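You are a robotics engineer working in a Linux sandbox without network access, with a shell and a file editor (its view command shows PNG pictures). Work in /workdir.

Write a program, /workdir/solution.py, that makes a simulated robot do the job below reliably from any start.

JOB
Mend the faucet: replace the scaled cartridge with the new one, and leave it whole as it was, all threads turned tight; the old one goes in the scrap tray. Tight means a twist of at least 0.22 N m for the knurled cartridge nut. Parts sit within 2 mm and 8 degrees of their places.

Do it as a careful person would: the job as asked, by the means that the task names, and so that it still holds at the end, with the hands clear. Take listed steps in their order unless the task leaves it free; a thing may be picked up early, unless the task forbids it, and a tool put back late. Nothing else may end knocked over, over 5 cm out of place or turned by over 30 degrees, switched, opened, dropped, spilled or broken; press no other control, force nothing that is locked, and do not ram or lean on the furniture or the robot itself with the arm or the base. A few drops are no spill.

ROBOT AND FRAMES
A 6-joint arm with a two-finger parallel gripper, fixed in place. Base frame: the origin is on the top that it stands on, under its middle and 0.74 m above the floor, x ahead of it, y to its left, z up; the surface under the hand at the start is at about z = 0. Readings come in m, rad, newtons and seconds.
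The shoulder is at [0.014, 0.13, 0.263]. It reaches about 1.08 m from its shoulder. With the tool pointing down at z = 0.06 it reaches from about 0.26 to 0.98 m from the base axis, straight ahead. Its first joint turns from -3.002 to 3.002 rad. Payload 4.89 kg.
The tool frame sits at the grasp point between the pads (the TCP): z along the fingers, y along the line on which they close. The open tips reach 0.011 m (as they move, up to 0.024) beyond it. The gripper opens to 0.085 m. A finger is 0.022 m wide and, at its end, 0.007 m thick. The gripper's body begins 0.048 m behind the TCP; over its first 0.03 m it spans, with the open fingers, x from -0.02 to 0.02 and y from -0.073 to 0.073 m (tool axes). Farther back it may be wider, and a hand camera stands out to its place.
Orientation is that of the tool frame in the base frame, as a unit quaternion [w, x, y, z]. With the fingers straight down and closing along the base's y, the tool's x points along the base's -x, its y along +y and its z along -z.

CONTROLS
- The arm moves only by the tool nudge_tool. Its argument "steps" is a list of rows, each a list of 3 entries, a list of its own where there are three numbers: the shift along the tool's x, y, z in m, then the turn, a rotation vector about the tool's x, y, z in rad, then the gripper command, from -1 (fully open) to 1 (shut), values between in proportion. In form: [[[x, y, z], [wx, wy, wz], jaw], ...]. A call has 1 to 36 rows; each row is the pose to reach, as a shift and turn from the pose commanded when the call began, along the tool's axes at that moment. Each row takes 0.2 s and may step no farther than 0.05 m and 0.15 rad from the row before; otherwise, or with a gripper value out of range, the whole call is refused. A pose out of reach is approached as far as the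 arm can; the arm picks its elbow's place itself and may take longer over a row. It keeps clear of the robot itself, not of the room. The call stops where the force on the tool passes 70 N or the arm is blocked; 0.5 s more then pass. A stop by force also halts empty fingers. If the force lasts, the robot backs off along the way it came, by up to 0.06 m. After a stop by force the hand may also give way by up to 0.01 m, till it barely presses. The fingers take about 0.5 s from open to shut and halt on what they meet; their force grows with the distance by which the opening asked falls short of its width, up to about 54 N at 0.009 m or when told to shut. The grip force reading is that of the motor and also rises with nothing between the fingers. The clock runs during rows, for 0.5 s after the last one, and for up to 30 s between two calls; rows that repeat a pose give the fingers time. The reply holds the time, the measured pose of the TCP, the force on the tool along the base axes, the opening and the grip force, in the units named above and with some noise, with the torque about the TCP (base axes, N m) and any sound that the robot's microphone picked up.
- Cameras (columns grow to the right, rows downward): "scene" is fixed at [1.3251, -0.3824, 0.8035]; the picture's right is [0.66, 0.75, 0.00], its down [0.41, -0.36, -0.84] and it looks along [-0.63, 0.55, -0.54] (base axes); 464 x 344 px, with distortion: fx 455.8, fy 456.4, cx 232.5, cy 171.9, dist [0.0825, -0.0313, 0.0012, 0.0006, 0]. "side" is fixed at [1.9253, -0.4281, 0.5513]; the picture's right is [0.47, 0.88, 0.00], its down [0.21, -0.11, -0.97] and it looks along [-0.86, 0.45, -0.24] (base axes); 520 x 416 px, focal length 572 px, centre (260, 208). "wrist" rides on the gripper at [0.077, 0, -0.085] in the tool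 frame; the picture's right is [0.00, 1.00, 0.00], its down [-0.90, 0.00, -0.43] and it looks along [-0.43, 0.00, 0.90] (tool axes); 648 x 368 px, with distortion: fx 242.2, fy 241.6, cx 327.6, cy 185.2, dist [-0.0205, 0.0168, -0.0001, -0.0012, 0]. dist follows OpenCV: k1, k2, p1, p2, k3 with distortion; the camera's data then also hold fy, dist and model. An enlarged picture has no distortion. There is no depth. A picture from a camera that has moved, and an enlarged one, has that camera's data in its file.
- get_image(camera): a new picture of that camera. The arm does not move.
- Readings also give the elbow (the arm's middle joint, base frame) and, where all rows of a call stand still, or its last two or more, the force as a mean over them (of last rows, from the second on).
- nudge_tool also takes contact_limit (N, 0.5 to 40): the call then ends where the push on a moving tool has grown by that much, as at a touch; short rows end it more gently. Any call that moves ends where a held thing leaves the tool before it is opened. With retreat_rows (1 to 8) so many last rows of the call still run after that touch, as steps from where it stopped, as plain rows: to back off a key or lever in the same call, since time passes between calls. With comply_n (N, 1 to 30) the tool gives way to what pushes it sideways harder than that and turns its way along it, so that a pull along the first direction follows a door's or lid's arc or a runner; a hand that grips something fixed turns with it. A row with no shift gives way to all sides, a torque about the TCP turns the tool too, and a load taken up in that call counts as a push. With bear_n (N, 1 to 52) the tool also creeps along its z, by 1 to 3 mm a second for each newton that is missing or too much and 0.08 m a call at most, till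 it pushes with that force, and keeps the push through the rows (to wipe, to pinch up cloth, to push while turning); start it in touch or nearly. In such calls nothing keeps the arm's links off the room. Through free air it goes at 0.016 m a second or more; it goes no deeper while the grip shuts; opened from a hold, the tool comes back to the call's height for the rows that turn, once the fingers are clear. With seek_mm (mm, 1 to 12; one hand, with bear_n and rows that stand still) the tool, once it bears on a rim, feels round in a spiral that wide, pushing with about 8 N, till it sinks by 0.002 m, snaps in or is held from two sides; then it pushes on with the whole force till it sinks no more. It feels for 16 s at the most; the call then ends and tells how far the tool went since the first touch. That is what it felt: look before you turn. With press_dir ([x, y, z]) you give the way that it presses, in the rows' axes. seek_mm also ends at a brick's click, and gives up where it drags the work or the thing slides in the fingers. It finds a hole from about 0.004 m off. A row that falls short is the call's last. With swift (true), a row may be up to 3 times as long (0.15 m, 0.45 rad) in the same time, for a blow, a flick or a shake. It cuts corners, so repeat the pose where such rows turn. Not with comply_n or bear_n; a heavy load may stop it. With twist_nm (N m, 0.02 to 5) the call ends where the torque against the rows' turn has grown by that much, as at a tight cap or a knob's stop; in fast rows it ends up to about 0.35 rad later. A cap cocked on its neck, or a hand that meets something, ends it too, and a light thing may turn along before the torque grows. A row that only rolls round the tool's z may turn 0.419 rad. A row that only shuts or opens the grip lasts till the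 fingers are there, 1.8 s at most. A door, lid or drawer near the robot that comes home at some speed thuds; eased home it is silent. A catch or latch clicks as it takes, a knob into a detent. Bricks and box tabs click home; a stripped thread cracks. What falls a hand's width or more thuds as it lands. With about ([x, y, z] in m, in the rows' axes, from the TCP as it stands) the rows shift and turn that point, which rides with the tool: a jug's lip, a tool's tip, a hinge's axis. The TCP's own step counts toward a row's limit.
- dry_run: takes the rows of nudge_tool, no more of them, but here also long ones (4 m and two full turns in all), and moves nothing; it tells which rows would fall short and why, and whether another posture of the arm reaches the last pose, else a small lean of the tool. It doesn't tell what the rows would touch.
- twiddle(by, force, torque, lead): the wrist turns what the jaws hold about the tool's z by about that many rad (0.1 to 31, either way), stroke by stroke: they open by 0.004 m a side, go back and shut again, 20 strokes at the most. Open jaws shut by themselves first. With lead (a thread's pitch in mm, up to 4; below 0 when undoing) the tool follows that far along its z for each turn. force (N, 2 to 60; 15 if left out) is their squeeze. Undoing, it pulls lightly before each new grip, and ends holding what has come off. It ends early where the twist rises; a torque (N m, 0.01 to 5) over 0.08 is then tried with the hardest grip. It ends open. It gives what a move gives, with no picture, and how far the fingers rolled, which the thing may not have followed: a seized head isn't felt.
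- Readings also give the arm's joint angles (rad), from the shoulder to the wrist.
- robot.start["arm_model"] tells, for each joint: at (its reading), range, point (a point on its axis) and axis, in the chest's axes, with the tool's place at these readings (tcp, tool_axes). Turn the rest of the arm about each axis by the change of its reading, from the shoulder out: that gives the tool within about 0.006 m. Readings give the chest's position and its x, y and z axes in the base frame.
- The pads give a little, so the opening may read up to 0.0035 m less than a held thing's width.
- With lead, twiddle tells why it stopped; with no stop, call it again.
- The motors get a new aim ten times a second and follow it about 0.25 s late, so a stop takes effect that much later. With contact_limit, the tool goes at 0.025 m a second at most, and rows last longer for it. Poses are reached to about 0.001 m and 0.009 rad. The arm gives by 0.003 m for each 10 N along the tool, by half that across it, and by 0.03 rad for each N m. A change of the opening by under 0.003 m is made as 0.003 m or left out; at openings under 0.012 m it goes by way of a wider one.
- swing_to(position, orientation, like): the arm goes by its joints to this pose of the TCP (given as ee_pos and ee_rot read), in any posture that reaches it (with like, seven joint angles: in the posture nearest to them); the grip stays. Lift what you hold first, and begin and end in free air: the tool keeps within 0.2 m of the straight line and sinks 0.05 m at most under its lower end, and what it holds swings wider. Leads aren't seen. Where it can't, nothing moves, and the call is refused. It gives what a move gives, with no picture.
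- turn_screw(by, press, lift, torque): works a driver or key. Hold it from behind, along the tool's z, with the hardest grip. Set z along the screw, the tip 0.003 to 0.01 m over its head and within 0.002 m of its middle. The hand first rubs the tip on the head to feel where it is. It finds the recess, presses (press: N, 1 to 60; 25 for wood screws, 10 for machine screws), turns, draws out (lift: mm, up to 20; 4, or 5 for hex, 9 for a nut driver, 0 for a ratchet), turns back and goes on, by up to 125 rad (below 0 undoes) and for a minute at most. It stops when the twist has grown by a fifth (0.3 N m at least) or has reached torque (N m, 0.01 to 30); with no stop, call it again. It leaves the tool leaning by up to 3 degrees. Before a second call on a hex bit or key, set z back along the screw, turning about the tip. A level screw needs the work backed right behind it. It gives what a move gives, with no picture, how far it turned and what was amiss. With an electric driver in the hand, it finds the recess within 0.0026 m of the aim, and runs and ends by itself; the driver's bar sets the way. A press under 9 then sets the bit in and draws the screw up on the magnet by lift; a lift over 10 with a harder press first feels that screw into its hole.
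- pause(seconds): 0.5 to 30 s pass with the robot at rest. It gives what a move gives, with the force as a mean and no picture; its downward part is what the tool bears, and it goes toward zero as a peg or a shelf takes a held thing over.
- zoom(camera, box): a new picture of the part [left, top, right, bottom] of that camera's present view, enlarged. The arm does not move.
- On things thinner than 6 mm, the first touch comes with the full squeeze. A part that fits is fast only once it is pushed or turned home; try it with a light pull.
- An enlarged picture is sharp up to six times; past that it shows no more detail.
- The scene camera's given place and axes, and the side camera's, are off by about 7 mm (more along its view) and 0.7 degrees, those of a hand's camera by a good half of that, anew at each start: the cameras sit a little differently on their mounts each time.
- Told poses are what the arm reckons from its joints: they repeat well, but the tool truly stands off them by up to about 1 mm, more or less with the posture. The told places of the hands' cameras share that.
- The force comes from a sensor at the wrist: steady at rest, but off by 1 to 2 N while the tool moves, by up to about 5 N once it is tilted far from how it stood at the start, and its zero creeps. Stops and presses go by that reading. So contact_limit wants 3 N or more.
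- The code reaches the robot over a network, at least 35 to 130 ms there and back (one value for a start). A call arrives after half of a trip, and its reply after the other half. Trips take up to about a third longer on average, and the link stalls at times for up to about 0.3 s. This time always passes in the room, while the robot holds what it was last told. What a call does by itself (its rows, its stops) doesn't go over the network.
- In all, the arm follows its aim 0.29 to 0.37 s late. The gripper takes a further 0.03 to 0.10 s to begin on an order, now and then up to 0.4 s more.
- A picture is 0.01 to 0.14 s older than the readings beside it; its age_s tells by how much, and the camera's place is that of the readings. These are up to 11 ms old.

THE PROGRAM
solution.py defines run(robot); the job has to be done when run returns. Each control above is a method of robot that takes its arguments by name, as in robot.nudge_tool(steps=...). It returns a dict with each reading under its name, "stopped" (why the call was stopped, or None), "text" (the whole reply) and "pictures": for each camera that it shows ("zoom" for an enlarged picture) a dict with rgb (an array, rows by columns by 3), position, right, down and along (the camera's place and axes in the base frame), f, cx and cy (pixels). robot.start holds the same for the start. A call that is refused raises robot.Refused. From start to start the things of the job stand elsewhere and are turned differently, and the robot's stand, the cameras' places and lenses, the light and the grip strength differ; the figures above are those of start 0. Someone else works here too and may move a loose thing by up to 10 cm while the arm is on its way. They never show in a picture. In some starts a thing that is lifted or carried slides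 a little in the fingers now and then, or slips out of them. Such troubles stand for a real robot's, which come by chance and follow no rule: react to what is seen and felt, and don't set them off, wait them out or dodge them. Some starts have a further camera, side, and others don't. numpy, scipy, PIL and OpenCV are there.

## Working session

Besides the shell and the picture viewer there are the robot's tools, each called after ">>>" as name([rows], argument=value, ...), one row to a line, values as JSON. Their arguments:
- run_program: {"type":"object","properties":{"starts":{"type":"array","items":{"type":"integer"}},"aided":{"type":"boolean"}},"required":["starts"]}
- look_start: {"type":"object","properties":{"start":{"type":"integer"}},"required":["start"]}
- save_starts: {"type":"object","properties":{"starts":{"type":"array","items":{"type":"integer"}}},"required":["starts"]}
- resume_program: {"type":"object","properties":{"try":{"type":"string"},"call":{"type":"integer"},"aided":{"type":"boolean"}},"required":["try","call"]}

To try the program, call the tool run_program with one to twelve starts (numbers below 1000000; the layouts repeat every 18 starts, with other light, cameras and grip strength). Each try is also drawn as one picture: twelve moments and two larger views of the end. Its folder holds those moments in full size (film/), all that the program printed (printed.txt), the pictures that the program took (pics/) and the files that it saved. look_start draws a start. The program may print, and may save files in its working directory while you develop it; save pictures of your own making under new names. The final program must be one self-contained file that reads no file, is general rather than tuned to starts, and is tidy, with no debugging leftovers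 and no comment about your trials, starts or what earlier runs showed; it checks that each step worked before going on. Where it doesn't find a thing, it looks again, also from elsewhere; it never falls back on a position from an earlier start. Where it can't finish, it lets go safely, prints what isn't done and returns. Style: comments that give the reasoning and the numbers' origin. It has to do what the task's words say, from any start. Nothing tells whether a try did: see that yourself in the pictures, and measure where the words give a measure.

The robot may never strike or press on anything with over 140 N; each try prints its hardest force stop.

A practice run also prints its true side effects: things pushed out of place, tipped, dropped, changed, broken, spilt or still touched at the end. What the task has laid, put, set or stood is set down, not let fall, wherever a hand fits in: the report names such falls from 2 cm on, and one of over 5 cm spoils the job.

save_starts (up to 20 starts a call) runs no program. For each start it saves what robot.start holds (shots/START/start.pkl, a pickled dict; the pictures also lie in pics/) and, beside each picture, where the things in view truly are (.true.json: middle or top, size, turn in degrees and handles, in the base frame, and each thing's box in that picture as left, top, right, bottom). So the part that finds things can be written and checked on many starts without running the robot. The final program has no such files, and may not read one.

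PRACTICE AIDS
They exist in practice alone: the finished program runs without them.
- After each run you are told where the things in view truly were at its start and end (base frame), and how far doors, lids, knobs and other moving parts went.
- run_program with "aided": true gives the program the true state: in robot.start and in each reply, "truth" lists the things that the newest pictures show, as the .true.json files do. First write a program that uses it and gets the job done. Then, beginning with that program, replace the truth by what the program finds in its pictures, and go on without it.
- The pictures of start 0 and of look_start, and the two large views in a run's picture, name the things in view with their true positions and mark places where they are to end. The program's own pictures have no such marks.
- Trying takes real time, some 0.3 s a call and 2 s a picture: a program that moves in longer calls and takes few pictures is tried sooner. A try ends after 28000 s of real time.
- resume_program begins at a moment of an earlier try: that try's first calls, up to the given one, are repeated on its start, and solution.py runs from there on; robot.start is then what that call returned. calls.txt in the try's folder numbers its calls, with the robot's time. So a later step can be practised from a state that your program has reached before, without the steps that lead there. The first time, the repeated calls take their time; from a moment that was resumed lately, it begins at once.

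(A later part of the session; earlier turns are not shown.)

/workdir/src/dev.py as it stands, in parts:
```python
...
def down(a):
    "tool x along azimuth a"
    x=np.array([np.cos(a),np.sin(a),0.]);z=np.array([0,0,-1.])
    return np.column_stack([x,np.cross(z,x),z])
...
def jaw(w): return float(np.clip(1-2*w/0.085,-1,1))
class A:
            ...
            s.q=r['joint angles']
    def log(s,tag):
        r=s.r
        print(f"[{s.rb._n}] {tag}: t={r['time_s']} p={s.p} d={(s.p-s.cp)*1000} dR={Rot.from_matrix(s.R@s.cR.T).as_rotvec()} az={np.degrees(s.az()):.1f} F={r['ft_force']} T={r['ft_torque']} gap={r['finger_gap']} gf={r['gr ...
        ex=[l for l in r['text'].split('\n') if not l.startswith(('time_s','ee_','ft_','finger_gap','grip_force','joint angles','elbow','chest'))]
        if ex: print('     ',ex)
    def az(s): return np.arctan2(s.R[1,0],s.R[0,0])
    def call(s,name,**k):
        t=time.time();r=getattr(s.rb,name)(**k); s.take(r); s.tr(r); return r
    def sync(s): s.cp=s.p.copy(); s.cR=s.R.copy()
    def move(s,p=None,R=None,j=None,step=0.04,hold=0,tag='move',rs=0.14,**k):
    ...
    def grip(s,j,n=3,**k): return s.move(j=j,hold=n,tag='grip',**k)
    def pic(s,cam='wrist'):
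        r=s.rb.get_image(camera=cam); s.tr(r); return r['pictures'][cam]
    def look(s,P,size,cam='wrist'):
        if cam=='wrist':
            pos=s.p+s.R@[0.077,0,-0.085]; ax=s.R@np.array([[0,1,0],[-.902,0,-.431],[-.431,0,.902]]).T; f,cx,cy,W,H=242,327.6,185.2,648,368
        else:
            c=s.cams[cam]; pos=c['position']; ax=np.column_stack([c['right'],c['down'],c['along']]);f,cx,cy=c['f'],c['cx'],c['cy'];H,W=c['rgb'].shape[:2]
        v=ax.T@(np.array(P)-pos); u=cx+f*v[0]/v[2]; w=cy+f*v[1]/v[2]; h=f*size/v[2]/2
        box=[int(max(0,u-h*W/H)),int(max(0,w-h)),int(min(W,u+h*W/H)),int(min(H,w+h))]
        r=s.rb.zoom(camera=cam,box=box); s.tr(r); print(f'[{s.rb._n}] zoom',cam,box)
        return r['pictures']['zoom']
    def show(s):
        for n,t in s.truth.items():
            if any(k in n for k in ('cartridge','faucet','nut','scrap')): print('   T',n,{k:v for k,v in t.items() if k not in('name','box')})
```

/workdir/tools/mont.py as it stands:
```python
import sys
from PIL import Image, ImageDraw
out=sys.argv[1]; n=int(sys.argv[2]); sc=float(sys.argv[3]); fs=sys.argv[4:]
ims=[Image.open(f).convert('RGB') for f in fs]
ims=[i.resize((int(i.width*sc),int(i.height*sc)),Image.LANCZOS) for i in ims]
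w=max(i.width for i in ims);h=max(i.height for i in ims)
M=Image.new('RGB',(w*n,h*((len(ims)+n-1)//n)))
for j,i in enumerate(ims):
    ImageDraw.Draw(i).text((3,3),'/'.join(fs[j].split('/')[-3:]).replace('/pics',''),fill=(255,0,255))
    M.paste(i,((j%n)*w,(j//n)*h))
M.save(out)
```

View /workdir/view/m.png

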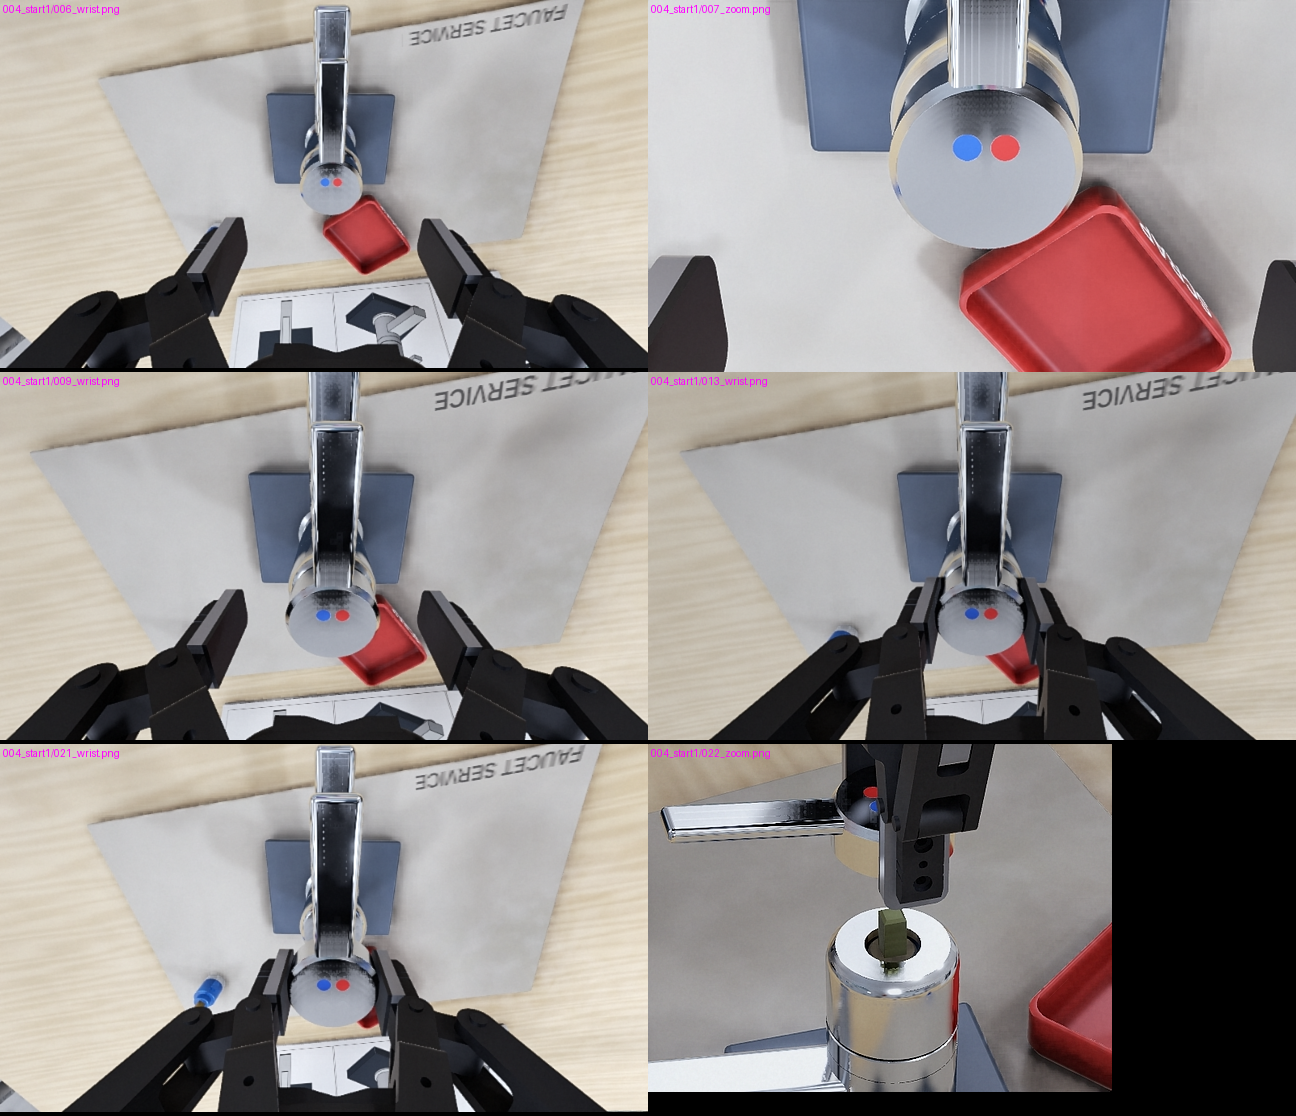

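```bash
cd /workdir; cat runs/004_start1/calls.txt | head -30; sed -i "s/'chest'))/'chest','joints allow'))/; s/ pics={list(r.get('pictures') or \[\])}//" src/dev.py; cat > src/e1.py <<'E'
def run(robot):
    a=A(robot); a.cams={k:v for k,v in robot.start['pictures'].items()}
    T=a.truth; c=np.array(T['faucet sleeve']['centre']); yaw=np.radians(T['mixer faucet lever']['yaw'])
    sp=yaw-np.pi/2   # spout azimuth
    X=lambda z:np.array([c[0],c[1],z])
    t=time.time()
    a.move(X(.25),down(sp)); print(time.time()-t)
    a.move(X(.149),step=0.03); print(time.time()-t)
    a.grip(jaw(0.05))
    a.grip(1); print(time.time()-t)
    a.look(X(.13),0.08,'scene'); print(time.time()-t)
    for i in range(6): a.move(a.cp+[0,0,0.002])
    print(time.time()-t)
    a.move(X(.2))
    a.pic(); a.show()
    L=np.array([0.33,0.32,0])
    a.move(L+[0,0,.2]); a.move(L+[0,0,.05]); a.move(L+[0,0,.03],contact_limit=3,step=0.004)
    a.grip(jaw(.06)); a.move(L+[0,0,.2])
    a.move(X(.17)); a.pic(); a.look(X(.12),0.06)
    a.move(X(.115)); a.grip(1)
    for i in range(6): a.move(a.cp+[0,0,0.002])
    a.move(X(.19)); a.pic(); a.look(X(.12),0.08,'scene');a.show()
    S=np.array([0.58,0.2,0])
    a.move(S+[0,0,.19]); a.move(S+[0,0,.05]); a.move(S+[0,0,.03],contact_limit=3,step=0.004)
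    a.grip(jaw(.06)); a.move(S+[0,0,.19])
    a.move(X(.16)); a.pic(); a.look(X(.11),0.06); a.look(X(.11),0.08,'scene');a.look(X(.11),0.08,'side');a.show()
E
cat src/dev.py src/e1.py > solution.py
```

```text
1 1.5 s nudge_tool
2 4.5 s nudge_tool
3 5.6 s nudge_tool
4 7.0 s nudge_tool
5 7.1 s get_image
6 7.2 s zoom
7 10.4 s nudge_tool
8 10.5 s get_image
9 12.3 s nudge_tool
10 14.0 s nudge_tool
11 14.1 s get_image
12 15.1 s nudge_tool
13 16.0 s nudge_tool
14 17.0 s nudge_tool
15 17.9 s nudge_tool
16 19.0 s nudge_tool
17 20.1 s nudge_tool
18 20.2 s get_image
19 20.4 s zoom
```

>>> run_program(starts=[1], aided=true)

```text
start 1: the program ran to its end; ended at 45 s after 42 calls; force stops 0; side effects: none; picture: runs/005_start1/film.png
truly, at the start (base frame, m): mixer faucet body middle [0.467, 0.208, 0.057], turned -9.0 degrees; new cartridge middle [0.64, 0.343, 0.041], turned -143.0 degrees; faucet sleeve middle [0.472, 0.24, 0.105], turned -9.0 degrees; mixer faucet lever middle [0.468, 0.212, 0.137], turned -9.0 degrees; mixer scrap top [0.443, 0.376, 0.016], turned -61.0 degrees; beige work board middle [0.464, 0.282, 0.006], turned 0.0 degrees; scrap tray middle [0.443, 0.376, 0.023], turned -61.0 degrees; mesh strainer middle [0.84, 0.1, 0.01], turned -9.0 degrees
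truly, at the end (base frame, m): mixer faucet body middle [0.467, 0.208, 0.057], turned -9.0 degrees; new cartridge middle [0.64, 0.343, 0.041], turned -143.0 degrees; knurled cartridge nut middle [0.472, 0.24, 0.104], turned -9.0 degrees; faucet sleeve middle [0.58, 0.201, 0.029], turned -9.0 degrees; mixer faucet lever middle [0.325, 0.292, 0.025], turned -9.0 degrees; scaled cartridge middle [0.474, 0.24, 0.107], turned -9.0 degrees; mixer scrap top [0.443, 0.376, 0.016], turned -61.0 degrees; beige work board middle [0.464, 0.282, 0.006], turned 0.0 degrees; scrap tray middle [0.443, 0.376, 0.023], turned -61.0 degrees; faucet leaflet middle [0.455, 0.582, 0.133], turned 0.0 degrees; mesh strainer middle [0.84, 0.1, 0.01], turned -9.0 degrees
35] move: t=38.5 p=[0.5803 0.2012 0.0491] d=[ 0.3  1.2 -0.9] dR=[0. 0. 0.] az=-99.2 F=[0.1, 0.2, -0.6] T=[-0.04, 0.02, 0.01] gap=0.0456 gf=64.9 q7=-1.285 stop=None
[36] move: t=40.2 p=[0.5803 0.2015 0.039 ] d=[0.3 1.5 9. ] dR=[0. 0. 0.] az=-99.2 F=[0.0, -0.5, 0.4] T=[0.04, -0.04, 0.01] gap=0.0456 gf=64.5 q7=-1.283 stop=stopped in row 6: the force on the tool changed by as much as was asked; the commanded pose now lies on the row's line, as far along as the tool got
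      ["stopped in row 6: the force on the tool changed by as much as was asked; the commanded pose now lies on the row's line, as far along as the tool got"]
[37] grip: t=42.0 p=[0.5803 0.2015 0.0389] d=[ 0.   0.  -0.1] dR=[0. 0. 0.] az=-99.2 F=[-0.6, -0.7, -0.3] T=[0.08, -0.07, 0.01] gap=0.0608 gf=0.0 q7=-1.285 stop=None
      ['mean force: [-0.47, -0.46, -0.3]']
[38] move: t=43.5 p=[0.5806 0.1996 0.1906] d=[ 0.6 -0.4  0.6] dR=[-0.     -0.      0.0013] az=-99.2 F=[0.0, -0.4, -0.6] T=[0.05, 0.0, 0.0] gap=0.0608 gf=0.2 q7=-1.286 stop=None
[39] move: t=44.9 p=[0.4725 0.2387 0.1604] d=[ 0.5 -1.3  0.4] dR=[-0.     -0.      0.0013] az=-99.2 F=[0.6, -0.5, 0.1] T=[0.06, 0.09, 0.01] gap=0.0608 gf=0.1 q7=-1.169 stop=None
[41] zoom wrist [246, 157, 410, 250]
[42] zoom scene [207, 172, 264, 214]
[43] zoom side [231, 220, 280, 259]
   T mixer faucet body {'centre': [0.467, 0.208, 0.057], 'size': [0.13, 0.165, 0.09], 'yaw': -9.0, 'tilt': 0, 'foot_top_z': [0.012, 0.102]}
   T new cartridge {'centre': [0.64, 0.343, 0.041], 'size': [0.028, 0.025, 0.058], 'yaw': -143.0, 'tilt': 0, 'foot_top_z': [0.012, 0.07]}
   T faucet sleeve {'centre': [0.58, 0.201, 0.029], 'size': [0.046, 0.047, 0.033], 'yaw': -9.0, 'tilt': 0, 'foot_top_z': [0.012, 0.045]}
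   T mixer faucet lever {'centre': [0.325, 0.292, 0.025], 'size': [0.042, 0.099, 0.026], 'yaw': -9.0, 'tilt': 0, 'foot_top_z': [0.012, 0.038]}
   T mixer scrap {'top': [0.443, 0.376, 0.016], 'size': [0.094, 0.074], 'yaw': -61.0}
   T scrap tray {'centre': [0.443, 0.376, 0.023], 'size': [0.1, 0.08, 0.022], 'yaw': -61.0, 'tilt': 0, 'foot_top_z': [0.012, 0.034]}
   T faucet leaflet {'centre': [0.455, 0.582, 0.133], 'size': [0.42, 0.193, 0.265], 'yaw': 0.0, 'tilt': 0, 'foot_top_z': [0.0, 0.265]}
   T knurled cartridge nut {'centre': [0.472, 0.24, 0.104], 'size': [0.039, 0.039, 0.023], 'yaw': -9.0, 'tilt': 0, 'foot_top_z': [0.093, 0.116]}
   T scaled cartridge {'centre': [0.474, 0.24, 0.107], 'size': [0.028, 0.025, 0.058], 'yaw': -9.0, 'tilt': 0, 'foot_top_z': [0.078, 0.136]}
```

```bash
cd /workdir; d=$(ls -d runs/* | tail -1); cut -c1-200 $d/printed.txt | sed 's/ dR=[^]]*]//' | grep -v "T new\|T mixer scrap\|T scrap\|leaflet"; python3 tools/mont.py view/m.png 3 0.9 $(ls $d/pics/*.png | tail -n +4)
```

```text
[2] move: t=2.9 p=[0.4718 0.2403 0.2499] d=[-0.2  0.3 -0.1] az=-99.1 F=[0.1, -0.5, -0.4] T=[0.07, 0.02, 0.0] gap=0.0851 gf=0.0 q7=-1.168 stop=None
7.9425859451293945
[3] move: t=4.5 p=[0.4721 0.2401 0.1487] d=[ 0.1  0.1 -0.3] az=-99.2 F=[0.5, -0.1, -0.2] T=[0.01, 0.07, 0.0] gap=0.0851 gf=0.0 q7=-1.164 stop=None
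11.448941469192505
[4] grip: t=6.2 p=[0.4721 0.24   0.1488] d=[ 0.1  0.  -0.2] az=-99.2 F=[0.4, -0.2, -0.3] T=[0.03, 0.07, -0.01] gap=0.0503 gf=0.1 q7=-1.166 stop=None
      ['mean force: [0.43, -0.17, -0.26]']
[5] grip: t=7.9 p=[0.4722 0.24   0.149 ] d=[0.2 0.  0. ] az=-99.2 F=[0.4, -0.2, -0.2] T=[0.02, 0.06, 0.0] gap=0.042 gf=64.5 q7=-1.166 stop=None
      ['mean force: [0.5, -0.09, -0.02]']
28.203800201416016
[6] zoom scene [206, 163, 265, 206]
30.489067316055298
[7] move: t=9.0 p=[0.4722 0.24   0.149 ] d=[ 0.2  0.  -2. ] az=-99.2 F=[1.4, 0.0, -6.3] T=[0.04, 0.05, 0.0] gap=0.042 gf=64.9 q7=-1.166 stop=None
[8] move: t=9.9 p=[0.4721 0.24   0.149 ] d=[ 0.1  0.  -4. ] az=-99.2 F=[2.3, 0.4, -12.7] T=[0.02, 0.08, 0.0] gap=0.042 gf=64.3 q7=-1.166 stop=None
[9] move: t=11.0 p=[0.4723 0.2404 0.1554] d=[0.3 0.4 0.4] az=-99.2 F=[0.0, 0.0, -1.3] T=[0.02, 0.07, -0.01] gap=0.042 gf=64.7 q7=-1.166 stop=None
      ['heard: pop']
[10] move: t=12.0 p=[0.4723 0.2404 0.1567] d=[ 0.3  0.4 -0.3] az=-99.2 F=[0.6, -0.2, -0.9] T=[0.03, 0.1, 0.01] gap=0.042 gf=64.6 q7=-1.166 stop=None
[11] move: t=12.9 p=[0.4723 0.24   0.1586] d=[ 0.3  0.  -0.4] az=-99.2 F=[0.3, -0.1, -0.9] T=[0.01, 0.05, 0.01] gap=0.042 gf=64.2 q7=-1.166 stop=None
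[12] move: t=13.9 p=[0.4723 0.24   0.1606] d=[ 0.3  0.  -0.4] az=-99.2 F=[0.5, -0.6, -1.2] T=[0.07, 0.1, 0.0] gap=0.042 gf=64.5 q7=-1.166 stop=None
61.205517053604126
[13] move: t=14.8 p=[0.4721 0.2399 0.1998] d=[ 0.1 -0.1 -0.2] az=-99.2 F=[-0.3, -0.4, -1.2] T=[0.04, -0.03, 0.0] gap=0.042 gf=65.2 q7=-1.166 stop=None
   T mixer faucet body {'centre': [0.467, 0.208, 0.057], 'size': [0.13, 0.165, 0.09], 'yaw': -9.0, 'tilt': 0, 'foot_top_z': [0.012, 0.102]}
   T faucet sleeve {'centre': [0.472, 0.24, 0.105], 'size': [0.046, 0.047, 0.033], 'yaw': -9.0, 'tilt': 0, 'foot_top_z': [0.088, 0.121]}
   T mixer faucet lever {'centre': [0.468, 0.212, 0.188], 'size': [0.042, 0.099, 0.026], 'yaw': -9.0, 'tilt': 0, 'foot_top_z': [0.175, 0.201]}
[15] move: t=16.7 p=[0.3295 0.3204 0.2005] d=[-0.5  0.4  0.5] az=-99.2 F=[0.3, -0.4, -0.7] T=[0.05, 0.06, -0.01] gap=0.042 gf=64.8 q7=-0.862 stop=None
[16] move: t=18.2 p=[0.3298 0.3198 0.05  ] d=[-0.2 -0.2  0. ] az=-99.2 F=[0.5, -0.3, -0.4] T=[0.02, 0.09, 0.0] gap=0.042 gf=65.0 q7=-0.866 stop=None
[17] move: t=20.1 p=[0.3298 0.3201 0.0366] d=[-0.2  0.1  6.6] az=-99.2 F=[-0.4, -0.3, 0.7] T=[0.02, -0.07, 0.0] gap=0.042 gf=65.0 q7=-0.866 stop=stopped in row 6: the forc
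      ["stopped in row 6: the force on the tool changed by as much as was asked; the commanded pose now lies on the row's line, as far along as the tool got"]
[18] grip: t=21.9 p=[0.3298 0.3201 0.0366] d=[0. 0. 0.] az=-99.2 F=[-0.2, -0.4, 0.0] T=[0.05, -0.02, 0.0] gap=0.0608 gf=0.0 q7=-0.866 stop=None
      ['mean force: [-0.22, -0.36, 0.12]']
[19] move: t=23.6 p=[0.3304 0.3197 0.2002] d=[ 0.4 -0.3  0.2] az=-99.2 F=[-0.5, -0.2, -0.7] T=[0.02, -0.06, 0.0] gap=0.0608 gf=0.0 q7=-0.867 stop=None
[20] move: t=25.4 p=[0.4733 0.2405 0.1693] d=[ 1.3  0.5 -0.7] az=-99.2 F=[0.1, -0.3, -0.6] T=[0.02, 0.03, 0.0] gap=0.0608 gf=0.1 q7=-1.168 stop=None
[22] zoom wrist [246, 155, 412, 249]
[23] move: t=26.8 p=[0.4724 0.2406 0.1152] d=[0.4 0.6 0.2] az=-99.2 F=[-0.5, 0.2, -0.5] T=[-0.08, -0.07, 0.01] gap=0.0608 gf=0.1 q7=-1.166 stop=None
[24] grip: t=28.5 p=[0.4722 0.2407 0.1154] d=[0.2 0.7 0.4] az=-99.2 F=[0.1, 0.4, -0.3] T=[-0.1, 0.04, 0.01] gap=0.0456 gf=64.8 q7=-1.166 stop=None
      ['mean force: [-0.36, 0.42, -0.27]']
[25] move: t=29.4 p=[0.4722 0.2407 0.1154] d=[ 0.2  0.7 -1.6] az=-99.2 F=[1.0, 0.6, -5.9] T=[-0.07, -0.02, 0.02] gap=0.0456 gf=64.1 q7=-1.166 stop=None
[26] move: t=30.4 p=[0.4722 0.2407 0.1154] d=[ 0.2  0.7 -3.6] az=-99.2 F=[0.6, 0.9, -9.9] T=[-0.13, -0.06, 0.02] gap=0.0456 gf=64.0 q7=-1.166 stop=None
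[27] move: t=31.3 p=[0.4725 0.2408 0.1214] d=[0.5 0.8 0.4] az=-99.2 F=[0.1, -0.2, 0.2] T=[0.01, 0.03, -0.01] gap=0.0456 gf=64.1 q7=-1.166 stop=None
      ['heard: pop']
[28] move: t=32.3 p=[0.473  0.2407 0.1231] d=[1.  0.7 0.1] az=-99.2 F=[0.1, -0.3, -1.3] T=[0.01, 0.04, -0.01] gap=0.0456 gf=64.3 q7=-1.166 stop=None
[29] move: t=33.2 p=[0.4726 0.2408 0.125 ] d=[0.6 0.8 0. ] az=-99.2 F=[0.3, 0.2, -1.1] T=[-0.04, 0.05, -0.01] gap=0.0456 gf=64.4 q7=-1.166 stop=None
[30] move: t=34.2 p=[0.4725 0.2408 0.1267] d=[ 0.5  0.8 -0.3] az=-99.2 F=[0.4, -0.3, -0.8] T=[0.03, 0.09, 0.0] gap=0.0456 gf=64.9 q7=-1.166 stop=None
[31] move: t=35.3 p=[0.4723 0.2405 0.1899] d=[ 0.3  0.5 -0.1] az=-99.2 F=[-0.1, -0.3, -1.1] T=[0.04, -0.01, 0.0] gap=0.0456 gf=64.3 q7=-1.166 stop=None
[33] zoom scene [207, 167, 264, 210]
   T mixer faucet body {'centre': [0.467, 0.208, 0.057], 'size': [0.13, 0.165, 0.09], 'yaw': -9.0, 'tilt': 0, 'foot_top_z': [0.012, 0.102]}
   T faucet sleeve {'centre': [0.472, 0.24, 0.179], 'size': [0.046, 0.047, 0.033], 'yaw': -9.0, 'tilt': 0, 'foot_top_z': [0.163, 0.196]}
   T mixer faucet lever {'centre': [0.325, 0.292, 0.025], 'size': [0.042, 0.099, 0.026], 'yaw': -9.0, 'tilt': 0, 'foot_top_z': [0.012, 0.038]}
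   T knurled cartridge nut {'centre': [0.472, 0.24, 0.104], 'size': [0.039, 0.039, 0.023], 'yaw': -9.0, 'tilt': 0, 'foot_top_z': [0.093, 0.116]}
   T scaled cartridge {'centre': [0.474, 0.24, 0.107], 'size': [0.028, 0.025, 0.058], 'yaw': -9.0, 'tilt': 0, 'foot_top_z': [0.078, 0.136]}
[34] move: t=36.9 p=[0.5817 0.201  0.1893] d=[ 1.7  1.  -0.7] az=-99.2 F=[0.4, 0.3, -1.1] T=[-0.07, 0.07, -0.01] gap=0.0456 gf=64.3 q7=-1.285 stop=None
[35] move: t=38.5 p=[0.5803 0.2012 0.0491] d=[ 0.3  1.2 -0.9] az=-99.2 F=[0.1, 0.2, -0.6] T=[-0.04, 0.02, 0.01] gap=0.0456 gf=64.9 q7=-1.285 stop=None
[36] move: t=40.2 p=[0.5803 0.2015 0.039 ] d=[0.3 1.5 9. ] az=-99.2 F=[0.0, -0.5, 0.4] T=[0.04, -0.04, 0.01] gap=0.0456 gf=64.5 q7=-1.283 stop=stopped in row 6: the force on the tool cha
      ["stopped in row 6: the force on the tool changed by as much as was asked; the commanded pose now lies on the row's line, as far along as the tool got"]
[37] grip: t=42.0 p=[0.5803 0.2015 0.0389] d=[ 0.   0.  -0.1] az=-99.2 F=[-0.6, -0.7, -0.3] T=[0.08, -0.07, 0.01] gap=0.0608 gf=0.0 q7=-1.285 stop=None
      ['mean force: [-0.47, -0.46, -0.3]']
[38] move: t=43.5 p=[0.5806 0.1996 0.1906] d=[ 0.6 -0.4  0.6] az=-99.2 F=[0.0, -0.4, -0.6] T=[0.05, 0.0, 0.0] gap=0.0608 gf=0.2 q7=-1.286 stop=None
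[39] move: t=44.9 p=[0.4725 0.2387 0.1604] d=[ 0.5 -1.3  0.4] az=-99.2 F=[0.6, -0.5, 0.1] T=[0.06, 0.09, 0.01] gap=0.0608 gf=0.1 q7=-1.169 stop=None
[41] zoom wrist [246, 157, 410, 250]
[42] zoom scene [207, 172, 264, 214]
[43] zoom side [231, 220, 280, 259]
   T mixer faucet body {'centre': [0.467, 0.208, 0.057], 'size': [0.13, 0.165, 0.09], 'yaw': -9.0, 'tilt': 0, 'foot_top_z': [0.012, 0.102]}
   T faucet sleeve {'centre': [0.58, 0.201, 0.029], 'size': [0.046, 0.047, 0.033], 'yaw': -9.0, 'tilt': 0, 'foot_top_z': [0.012, 0.045]}
   T mixer faucet lever {'centre': [0.325, 0.292, 0.025], 'size': [0.042, 0.099, 0.026], 'yaw': -9.0, 'tilt': 0, 'foot_top_z': [0.012, 0.038]}
   T knurled cartridge nut {'centre': [0.472, 0.24, 0.104], 'size': [0.039, 0.039, 0.023], 'yaw': -9.0, 'tilt': 0, 'foot_top_z': [0.093, 0.116]}
   T scaled cartridge {'centre': [0.474, 0.24, 0.107], 'size': [0.028, 0.025, 0.058], 'yaw': -9.0, 'tilt': 0, 'foot_top_z': [0.078, 0.136]}
```

View /workdir/view/m.png

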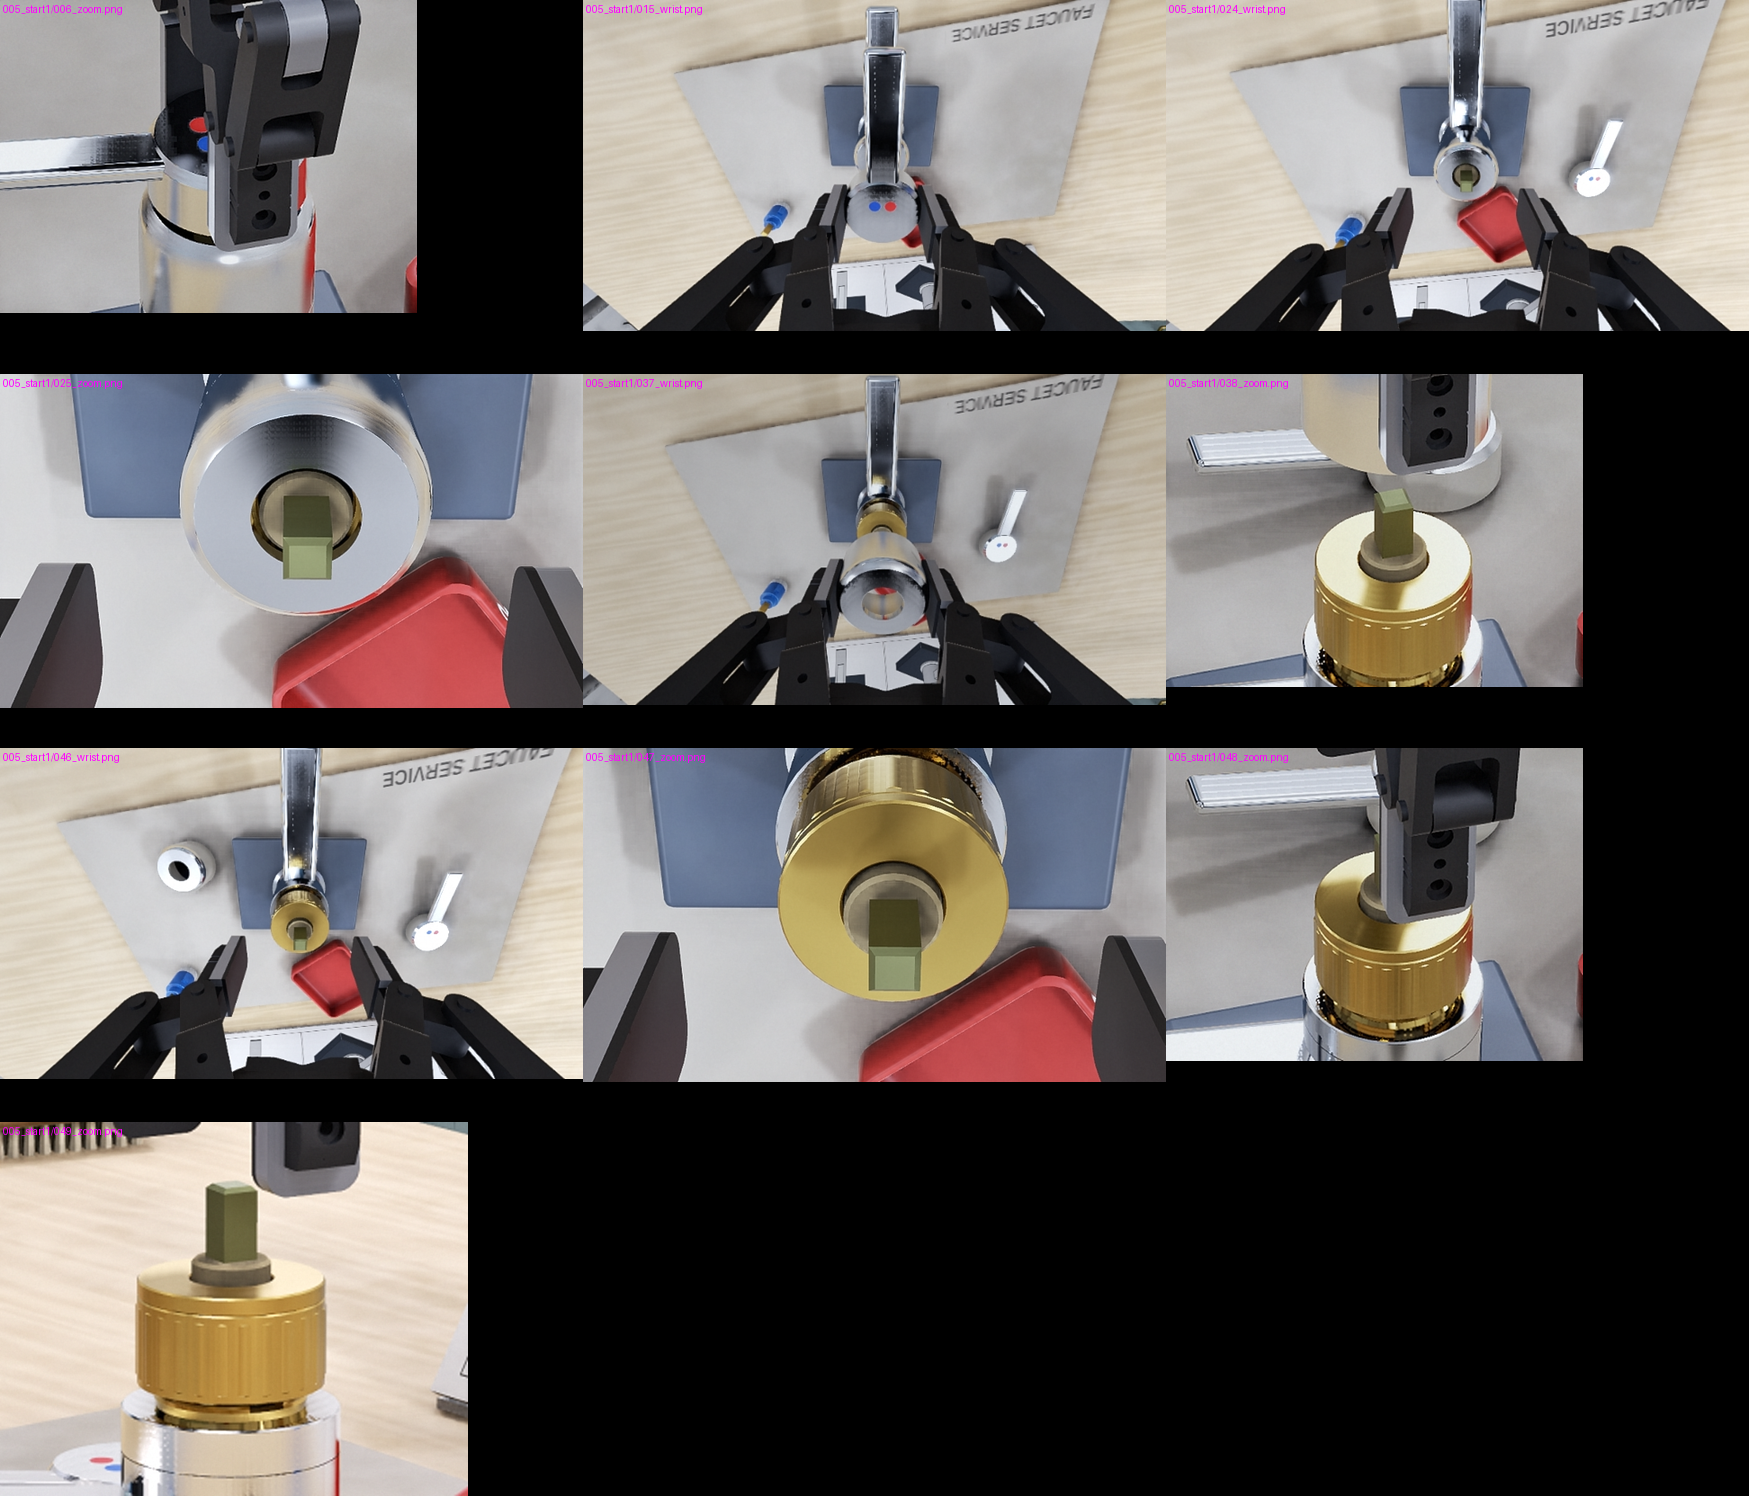

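```bash
cd /workdir; python3 - <<'E'
import re
s=open('src/dev.py').read()
a=s.index('    def log'); b=s.index('    def az')
s=s[:a]+'''    def log(s,tag):
        r=s.r
        f=lambda v,k=1,n=1:' '.join(f'{x*k:.{n}f}' for x in v)
        ex=[l[:150] for l in r['text'].split('\\n') if not l.startswith(('time_s','ee_','ft_','finger_gap','grip_force','joint angles','elbow','chest','joints allow','mean force'))]
        ex=[('TOUCH' if 'changed by as much' in l else l) for l in ex]
        print(f"{tag} t={r['time_s']} p={f(s.p,1000)} d={f(s.p-s.cp,1000)} az={np.degrees(s.az()):.1f} F={f(r['ft_force'])} T={f(r['ft_torque'],1,2)} gap={r['finger_gap']} gf={r['grip_force']}",*ex)
'''+s[b:]
s=s.replace("print(f'[{s.rb._n}] zoom',cam,box)","")
s=s[:s.index('    def show')]+'''    def show(s,keys=('cartridge','body','sleeve','lever')):
        for n,t in s.truth.items():
            if any(k in n for k in keys): print('   T',n,t['centre'],t['yaw'],t['tilt'],t['foot_top_z'])
    def getcams(s): s.cams={k:s.pic(k) for k in ('scene','side')}
'''
open('src/dev.py','w').write(s)
E
cat > src/e1.py <<'E'
def run(robot):
    a=A(robot,jaw(.06)); a.call('pause',seconds=0.5); a.sync(); a.getcams()
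    c=np.array([0.4722,0.2401]); sp=np.radians(-99)
    X=lambda z:np.array([c[0],c[1],z])
    a.move(X(.117),down(sp)); a.move(hold=1)
    t=time.time()
    for i in range(4):
        r=a.call('twiddle',by=-6.28,force=30,torque=1.0,lead=-1.5); a.log('twiddle'); print(r['text'][-400:], time.time()-t)
        a.sync()
        a.look(X(.11),0.08,'side'); a.show(('nut','body'))
        if r['finger_gap']<0.041: break
E
cat src/dev.py src/e1.py > solution.py
```

```text
(no output)
```

>>> resume_program(try="runs/005_start1", call=42, aided=true)

```text
start 1: the program ran to its end; ended at 173 s after 13 calls; force stops 0; side effects: mixer nut is still touched; picture: runs/006_start1/film.png
truly, at the start (base frame, m): mixer faucet body middle [0.467, 0.208, 0.057], turned -9.0 degrees; new cartridge middle [0.64, 0.343, 0.041], turned -143.0 degrees; faucet sleeve middle [0.472, 0.24, 0.105], turned -9.0 degrees; mixer faucet lever middle [0.468, 0.212, 0.137], turned -9.0 degrees; mixer scrap top [0.443, 0.376, 0.016], turned -61.0 degrees; beige work board middle [0.464, 0.282, 0.006], turned 0.0 degrees; scrap tray middle [0.443, 0.376, 0.023], turned -61.0 degrees; mesh strainer middle [0.84, 0.1, 0.01], turned -9.0 degrees
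truly, at the end (base frame, m): mixer faucet body middle [0.467, 0.208, 0.057], turned -9.0 degrees; new cartridge middle [0.64, 0.343, 0.041], turned -143.0 degrees; knurled cartridge nut middle [0.472, 0.24, 0.114], turned -110.0 degrees; faucet sleeve middle [0.58, 0.201, 0.029], turned -9.0 degrees; mixer faucet lever middle [0.325, 0.292, 0.025], turned -9.0 degrees; scaled cartridge middle [0.473, 0.24, 0.107], turned -9.0 degrees; mixer scrap top [0.443, 0.376, 0.016], turned -61.0 degrees; beige work board middle [0.464, 0.282, 0.006], turned 0.0 degrees; scrap tray middle [0.443, 0.376, 0.023], turned -61.0 degrees; faucet leaflet middle [0.455, 0.582, 0.133], turned 0.0 degrees; mesh strainer middle [0.84, 0.1, 0.01], turned -9.0 degrees
 1.581, -1.162]
elbow: [0.1739, 0.0358, 0.6711]
chest position: [0.0002, -0.0, 0.263]
chest axes: [[1.0, 0.0, 0.0], [0.0, 1.0, 0.0], [0.0, 0.0, 1.0]]
fingers rolled: -6.283
strokes: 3 119.51022720336914
   T mixer faucet body [0.467, 0.208, 0.057] -9.0 0 [0.012, 0.102]
   T knurled cartridge nut [0.472, 0.24, 0.106] -9.0 0 [0.094, 0.117]
twiddle t=119.5 p=471.7 240.0 120.1 d=-0.5 -0.2 1.9 az=-99.8 F=0.0 -0.8 -0.4 T=0.09 0.00 0.00 gap=0.058 gf=0.0 fingers rolled: -6.283 strokes: 3
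 0.1201]
ee_rot: [0.002, -0.644, 0.765, -0.002]
ft_force: [0.0, -0.8, -0.4]
mean force: [0.12, -0.66, -0.58]
ft_torque: [0.09, 0.0, 0.0]
finger_gap: 0.058
grip_force: 0.0
joint angles: [0.244, 0.278, 0.0, 2.206, 2.489, 1.574, -1.155]
elbow: [0.1709, 0.035, 0.6719]
chest position: [0.0002, -0.0, 0.263]
chest axes: [[1.0, 0.0, 0.0], [0.0, 1.0, 0.0], [0.0, 0.0, 1.0]]
fingers rolled: -6.283
strokes: 3 224.3204894065857
   T mixer faucet body [0.467, 0.208, 0.057] -9.0 0 [0.012, 0.102]
   T knurled cartridge nut [0.472, 0.24, 0.107] -10.0 0 [0.096, 0.119]
twiddle t=153.8 p=471.8 240.1 121.8 d=0.1 0.1 1.7 az=-100.0 F=0.5 0.1 -0.8 T=-0.02 0.07 -0.01 gap=0.058 gf=0.0 fingers rolled: -6.283 strokes: 3
 0.1218]
ee_rot: [0.008, -0.643, 0.766, 0.005]
ft_force: [0.5, 0.1, -0.8]
mean force: [0.31, 0.04, -0.88]
ft_torque: [-0.02, 0.07, -0.01]
finger_gap: 0.058
grip_force: 0.0
joint angles: [0.236, 0.271, 0.0, 2.211, 2.494, 1.555, -1.161]
elbow: [0.169, 0.0329, 0.673]
chest position: [0.0002, -0.0, 0.263]
chest axes: [[1.0, 0.0, 0.0], [0.0, 1.0, 0.0], [0.0, 0.0, 1.0]]
fingers rolled: -6.283
strokes: 3 316.6427252292633
   T mixer faucet body [0.467, 0.208, 0.057] -9.0 0 [0.012, 0.102]
   T knurled cartridge nut [0.472, 0.24, 0.109] -10.0 0 [0.097, 0.12]
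twiddle t=172.8 p=471.8 240.3 127.4 d=0.0 0.2 5.6 az=-20.0 F=0.1 -0.1 0.0 T=0.01 0.01 -0.02 gap=0.0388 gf=63.9 fingers rolled: -4.538 strokes: 2 stopped: it has come off its thread and is still held
 0.985, -0.174, -0.002]
ft_force: [0.1, -0.1, 0.0]
ft_torque: [0.01, 0.01, -0.02]
finger_gap: 0.0388
grip_force: 63.9
joint angles: [0.237, 0.26, 0.0, 2.201, 2.463, 1.559, -2.555]
elbow: [0.1649, 0.032, 0.6742]
chest position: [0.0002, -0.0, 0.263]
chest axes: [[1.0, 0.0, 0.0], [0.0, 1.0, 0.0], [0.0, 0.0, 1.0]]
fingers rolled: -4.538
strokes: 2
stopped: it has come off its thread and is still held 366.6344041824341
   T mixer faucet body [0.467, 0.208, 0.057] -9.0 0 [0.012, 0.102]
   T knurled cartridge nut [0.472, 0.24, 0.114] -110.0 1 [0.102, 0.126]
```

```bash
cd /workdir; d=$(ls -d runs/* | tail -1); cat $d/printed.txt; tail -8 $d/calls.txt
```

```text
move t=47.9 p=471.6 240.7 116.6 d=-0.6 0.6 -0.4 az=-98.8 F=-0.2 -0.8 -0.6 T=0.10 -0.02 0.01 gap=0.0608 gf=0.1
move t=49.1 p=471.5 240.6 116.7 d=-0.7 0.5 -0.3 az=-98.8 F=0.0 -0.8 -0.1 T=0.10 0.01 0.01 gap=0.0608 gf=0.0
twiddle t=83.8 p=472.2 240.2 118.2 d=0.0 0.1 1.2 az=-99.2 F=0.1 -0.8 0.2 T=0.09 0.06 0.01 gap=0.058 gf=0.0 fingers rolled: -6.283 strokes: 3
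, 0.1182]
ee_rot: [0.0, -0.648, 0.761, -0.006]
ft_force: [0.1, -0.8, 0.2]
mean force: [0.22, -0.62, 0.04]
ft_torque: [0.09, 0.06, 0.01]
finger_gap: 0.058
grip_force: 0.0
joint angles: [0.248, 0.283, 0.0, 2.204, 2.492, 1.581, -1.162]
elbow: [0.1739, 0.0358, 0.6711]
chest position: [0.0002, -0.0, 0.263]
chest axes: [[1.0, 0.0, 0.0], [0.0, 1.0, 0.0], [0.0, 0.0, 1.0]]
fingers rolled: -6.283
strokes: 3 119.51022720336914
   T mixer faucet body [0.467, 0.208, 0.057] -9.0 0 [0.012, 0.102]
   T knurled cartridge nut [0.472, 0.24, 0.106] -9.0 0 [0.094, 0.117]
twiddle t=119.5 p=471.7 240.0 120.1 d=-0.5 -0.2 1.9 az=-99.8 F=0.0 -0.8 -0.4 T=0.09 0.00 0.00 gap=0.058 gf=0.0 fingers rolled: -6.283 strokes: 3
 0.1201]
ee_rot: [0.002, -0.644, 0.765, -0.002]
ft_force: [0.0, -0.8, -0.4]
mean force: [0.12, -0.66, -0.58]
ft_torque: [0.09, 0.0, 0.0]
finger_gap: 0.058
grip_force: 0.0
joint angles: [0.244, 0.278, 0.0, 2.206, 2.489, 1.574, -1.155]
elbow: [0.1709, 0.035, 0.6719]
chest position: [0.0002, -0.0, 0.263]
chest axes: [[1.0, 0.0, 0.0], [0.0, 1.0, 0.0], [0.0, 0.0, 1.0]]
fingers rolled: -6.283
strokes: 3 224.3204894065857
   T mixer faucet body [0.467, 0.208, 0.057] -9.0 0 [0.012, 0.102]
   T knurled cartridge nut [0.472, 0.24, 0.107] -10.0 0 [0.096, 0.119]
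twiddle t=153.8 p=471.8 240.1 121.8 d=0.1 0.1 1.7 az=-100.0 F=0.5 0.1 -0.8 T=-0.02 0.07 -0.01 gap=0.058 gf=0.0 fingers rolled: -6.283 strokes: 3
 0.1218]
ee_rot: [0.008, -0.643, 0.766, 0.005]
ft_force: [0.5, 0.1, -0.8]
mean force: [0.31, 0.04, -0.88]
ft_torque: [-0.02, 0.07, -0.01]
finger_gap: 0.058
grip_force: 0.0
joint angles: [0.236, 0.271, 0.0, 2.211, 2.494, 1.555, -1.161]
elbow: [0.169, 0.0329, 0.673]
chest position: [0.0002, -0.0, 0.263]
chest axes: [[1.0, 0.0, 0.0], [0.0, 1.0, 0.0], [0.0, 0.0, 1.0]]
fingers rolled: -6.283
strokes: 3 316.6427252292633
   T mixer faucet body [0.467, 0.208, 0.057] -9.0 0 [0.012, 0.102]
   T knurled cartridge nut [0.472, 0.24, 0.109] -10.0 0 [0.097, 0.12]
twiddle t=172.8 p=471.8 240.3 127.4 d=0.0 0.2 5.6 az=-20.0 F=0.1 -0.1 0.0 T=0.01 0.01 -0.02 gap=0.0388 gf=63.9 fingers rolled: -4.538 strokes: 2 stopped: it has come off its thread and is still held
 0.985, -0.174, -0.002]
ft_force: [0.1, -0.1, 0.0]
ft_torque: [0.01, 0.01, -0.02]
finger_gap: 0.0388
grip_force: 63.9
joint angles: [0.237, 0.26, 0.0, 2.201, 2.463, 1.559, -2.555]
elbow: [0.1649, 0.032, 0.6742]
chest position: [0.0002, -0.0, 0.263]
chest axes: [[1.0, 0.0, 0.0], [0.0, 1.0, 0.0], [0.0, 0.0, 1.0]]
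fingers rolled: -4.538
strokes: 2
stopped: it has come off its thread and is still held 366.6344041824341
   T mixer faucet body [0.467, 0.208, 0.057] -9.0 0 [0.012, 0.102]
   T knurled cartridge nut [0.472, 0.24, 0.114] -110.0 1 [0.102, 0.126]
48 83.8 s twiddle
49 84.0 s zoom
50 119.5 s twiddle
51 119.6 s zoom
52 153.8 s twiddle
53 154.0 s zoom
54 172.8 s twiddle
55 173.0 s zoom
```

```bash
cd /workdir; cat > src/e1.py <<'E'
def run(robot):
    a=A(robot,1); a.call('pause',seconds=0.5); a.sync(); a.getcams()
    c=np.array([0.4720,0.2401]); sp=np.radians(-99)
    X=lambda z:np.array([c[0],c[1],z])
    a.move(X(.17),down(a.az())); a.move(X(.19),down(sp)); a.look(a.p-[0,0,.01],0.08)
    a.look(X(.11),0.08,'side');a.look(X(.11),0.08,'scene')
    N=np.array([0.35,0.2,0])
    a.move(N+[0,0,.19]); a.move(N+[0,0,.045]); a.move(N+[0,0,.02],contact_limit=3,step=0.004)
    a.grip(jaw(.055),1); a.move(N+[0,0,.19])
    a.move(X(.17),down(sp+np.pi/2)); a.look(X(.11),0.06)
    a.move(X(.145),j=jaw(.03)); a.grip(1,1); a.look(X(.12),0.07)
    for i in range(4): a.move(a.cp+[0,0,0.002])
    a.move(X(.2)); a.look(X(.17),0.08);a.look(X(.15),0.14,'side'); a.show()
    S=np.array([0.443,0.376,0])
    a.move(S+[0,0,.2]); a.move(S+[0,0,.095]); a.move(S+[0,0,.07],contact_limit=3,step=0.004)
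    a.grip(jaw(.04),1); a.move(S+[0,0,.19]);a.move(X(.16)); a.look(X(.1),0.06);a.move(X(.16),down(sp)); a.look(X(.1),0.06)
    a.look(X(.1),0.08,'side');a.look(X(.1),0.08,'scene');a.show()
E
cat src/dev.py src/e1.py > solution.py
```

```text
(no output)
```

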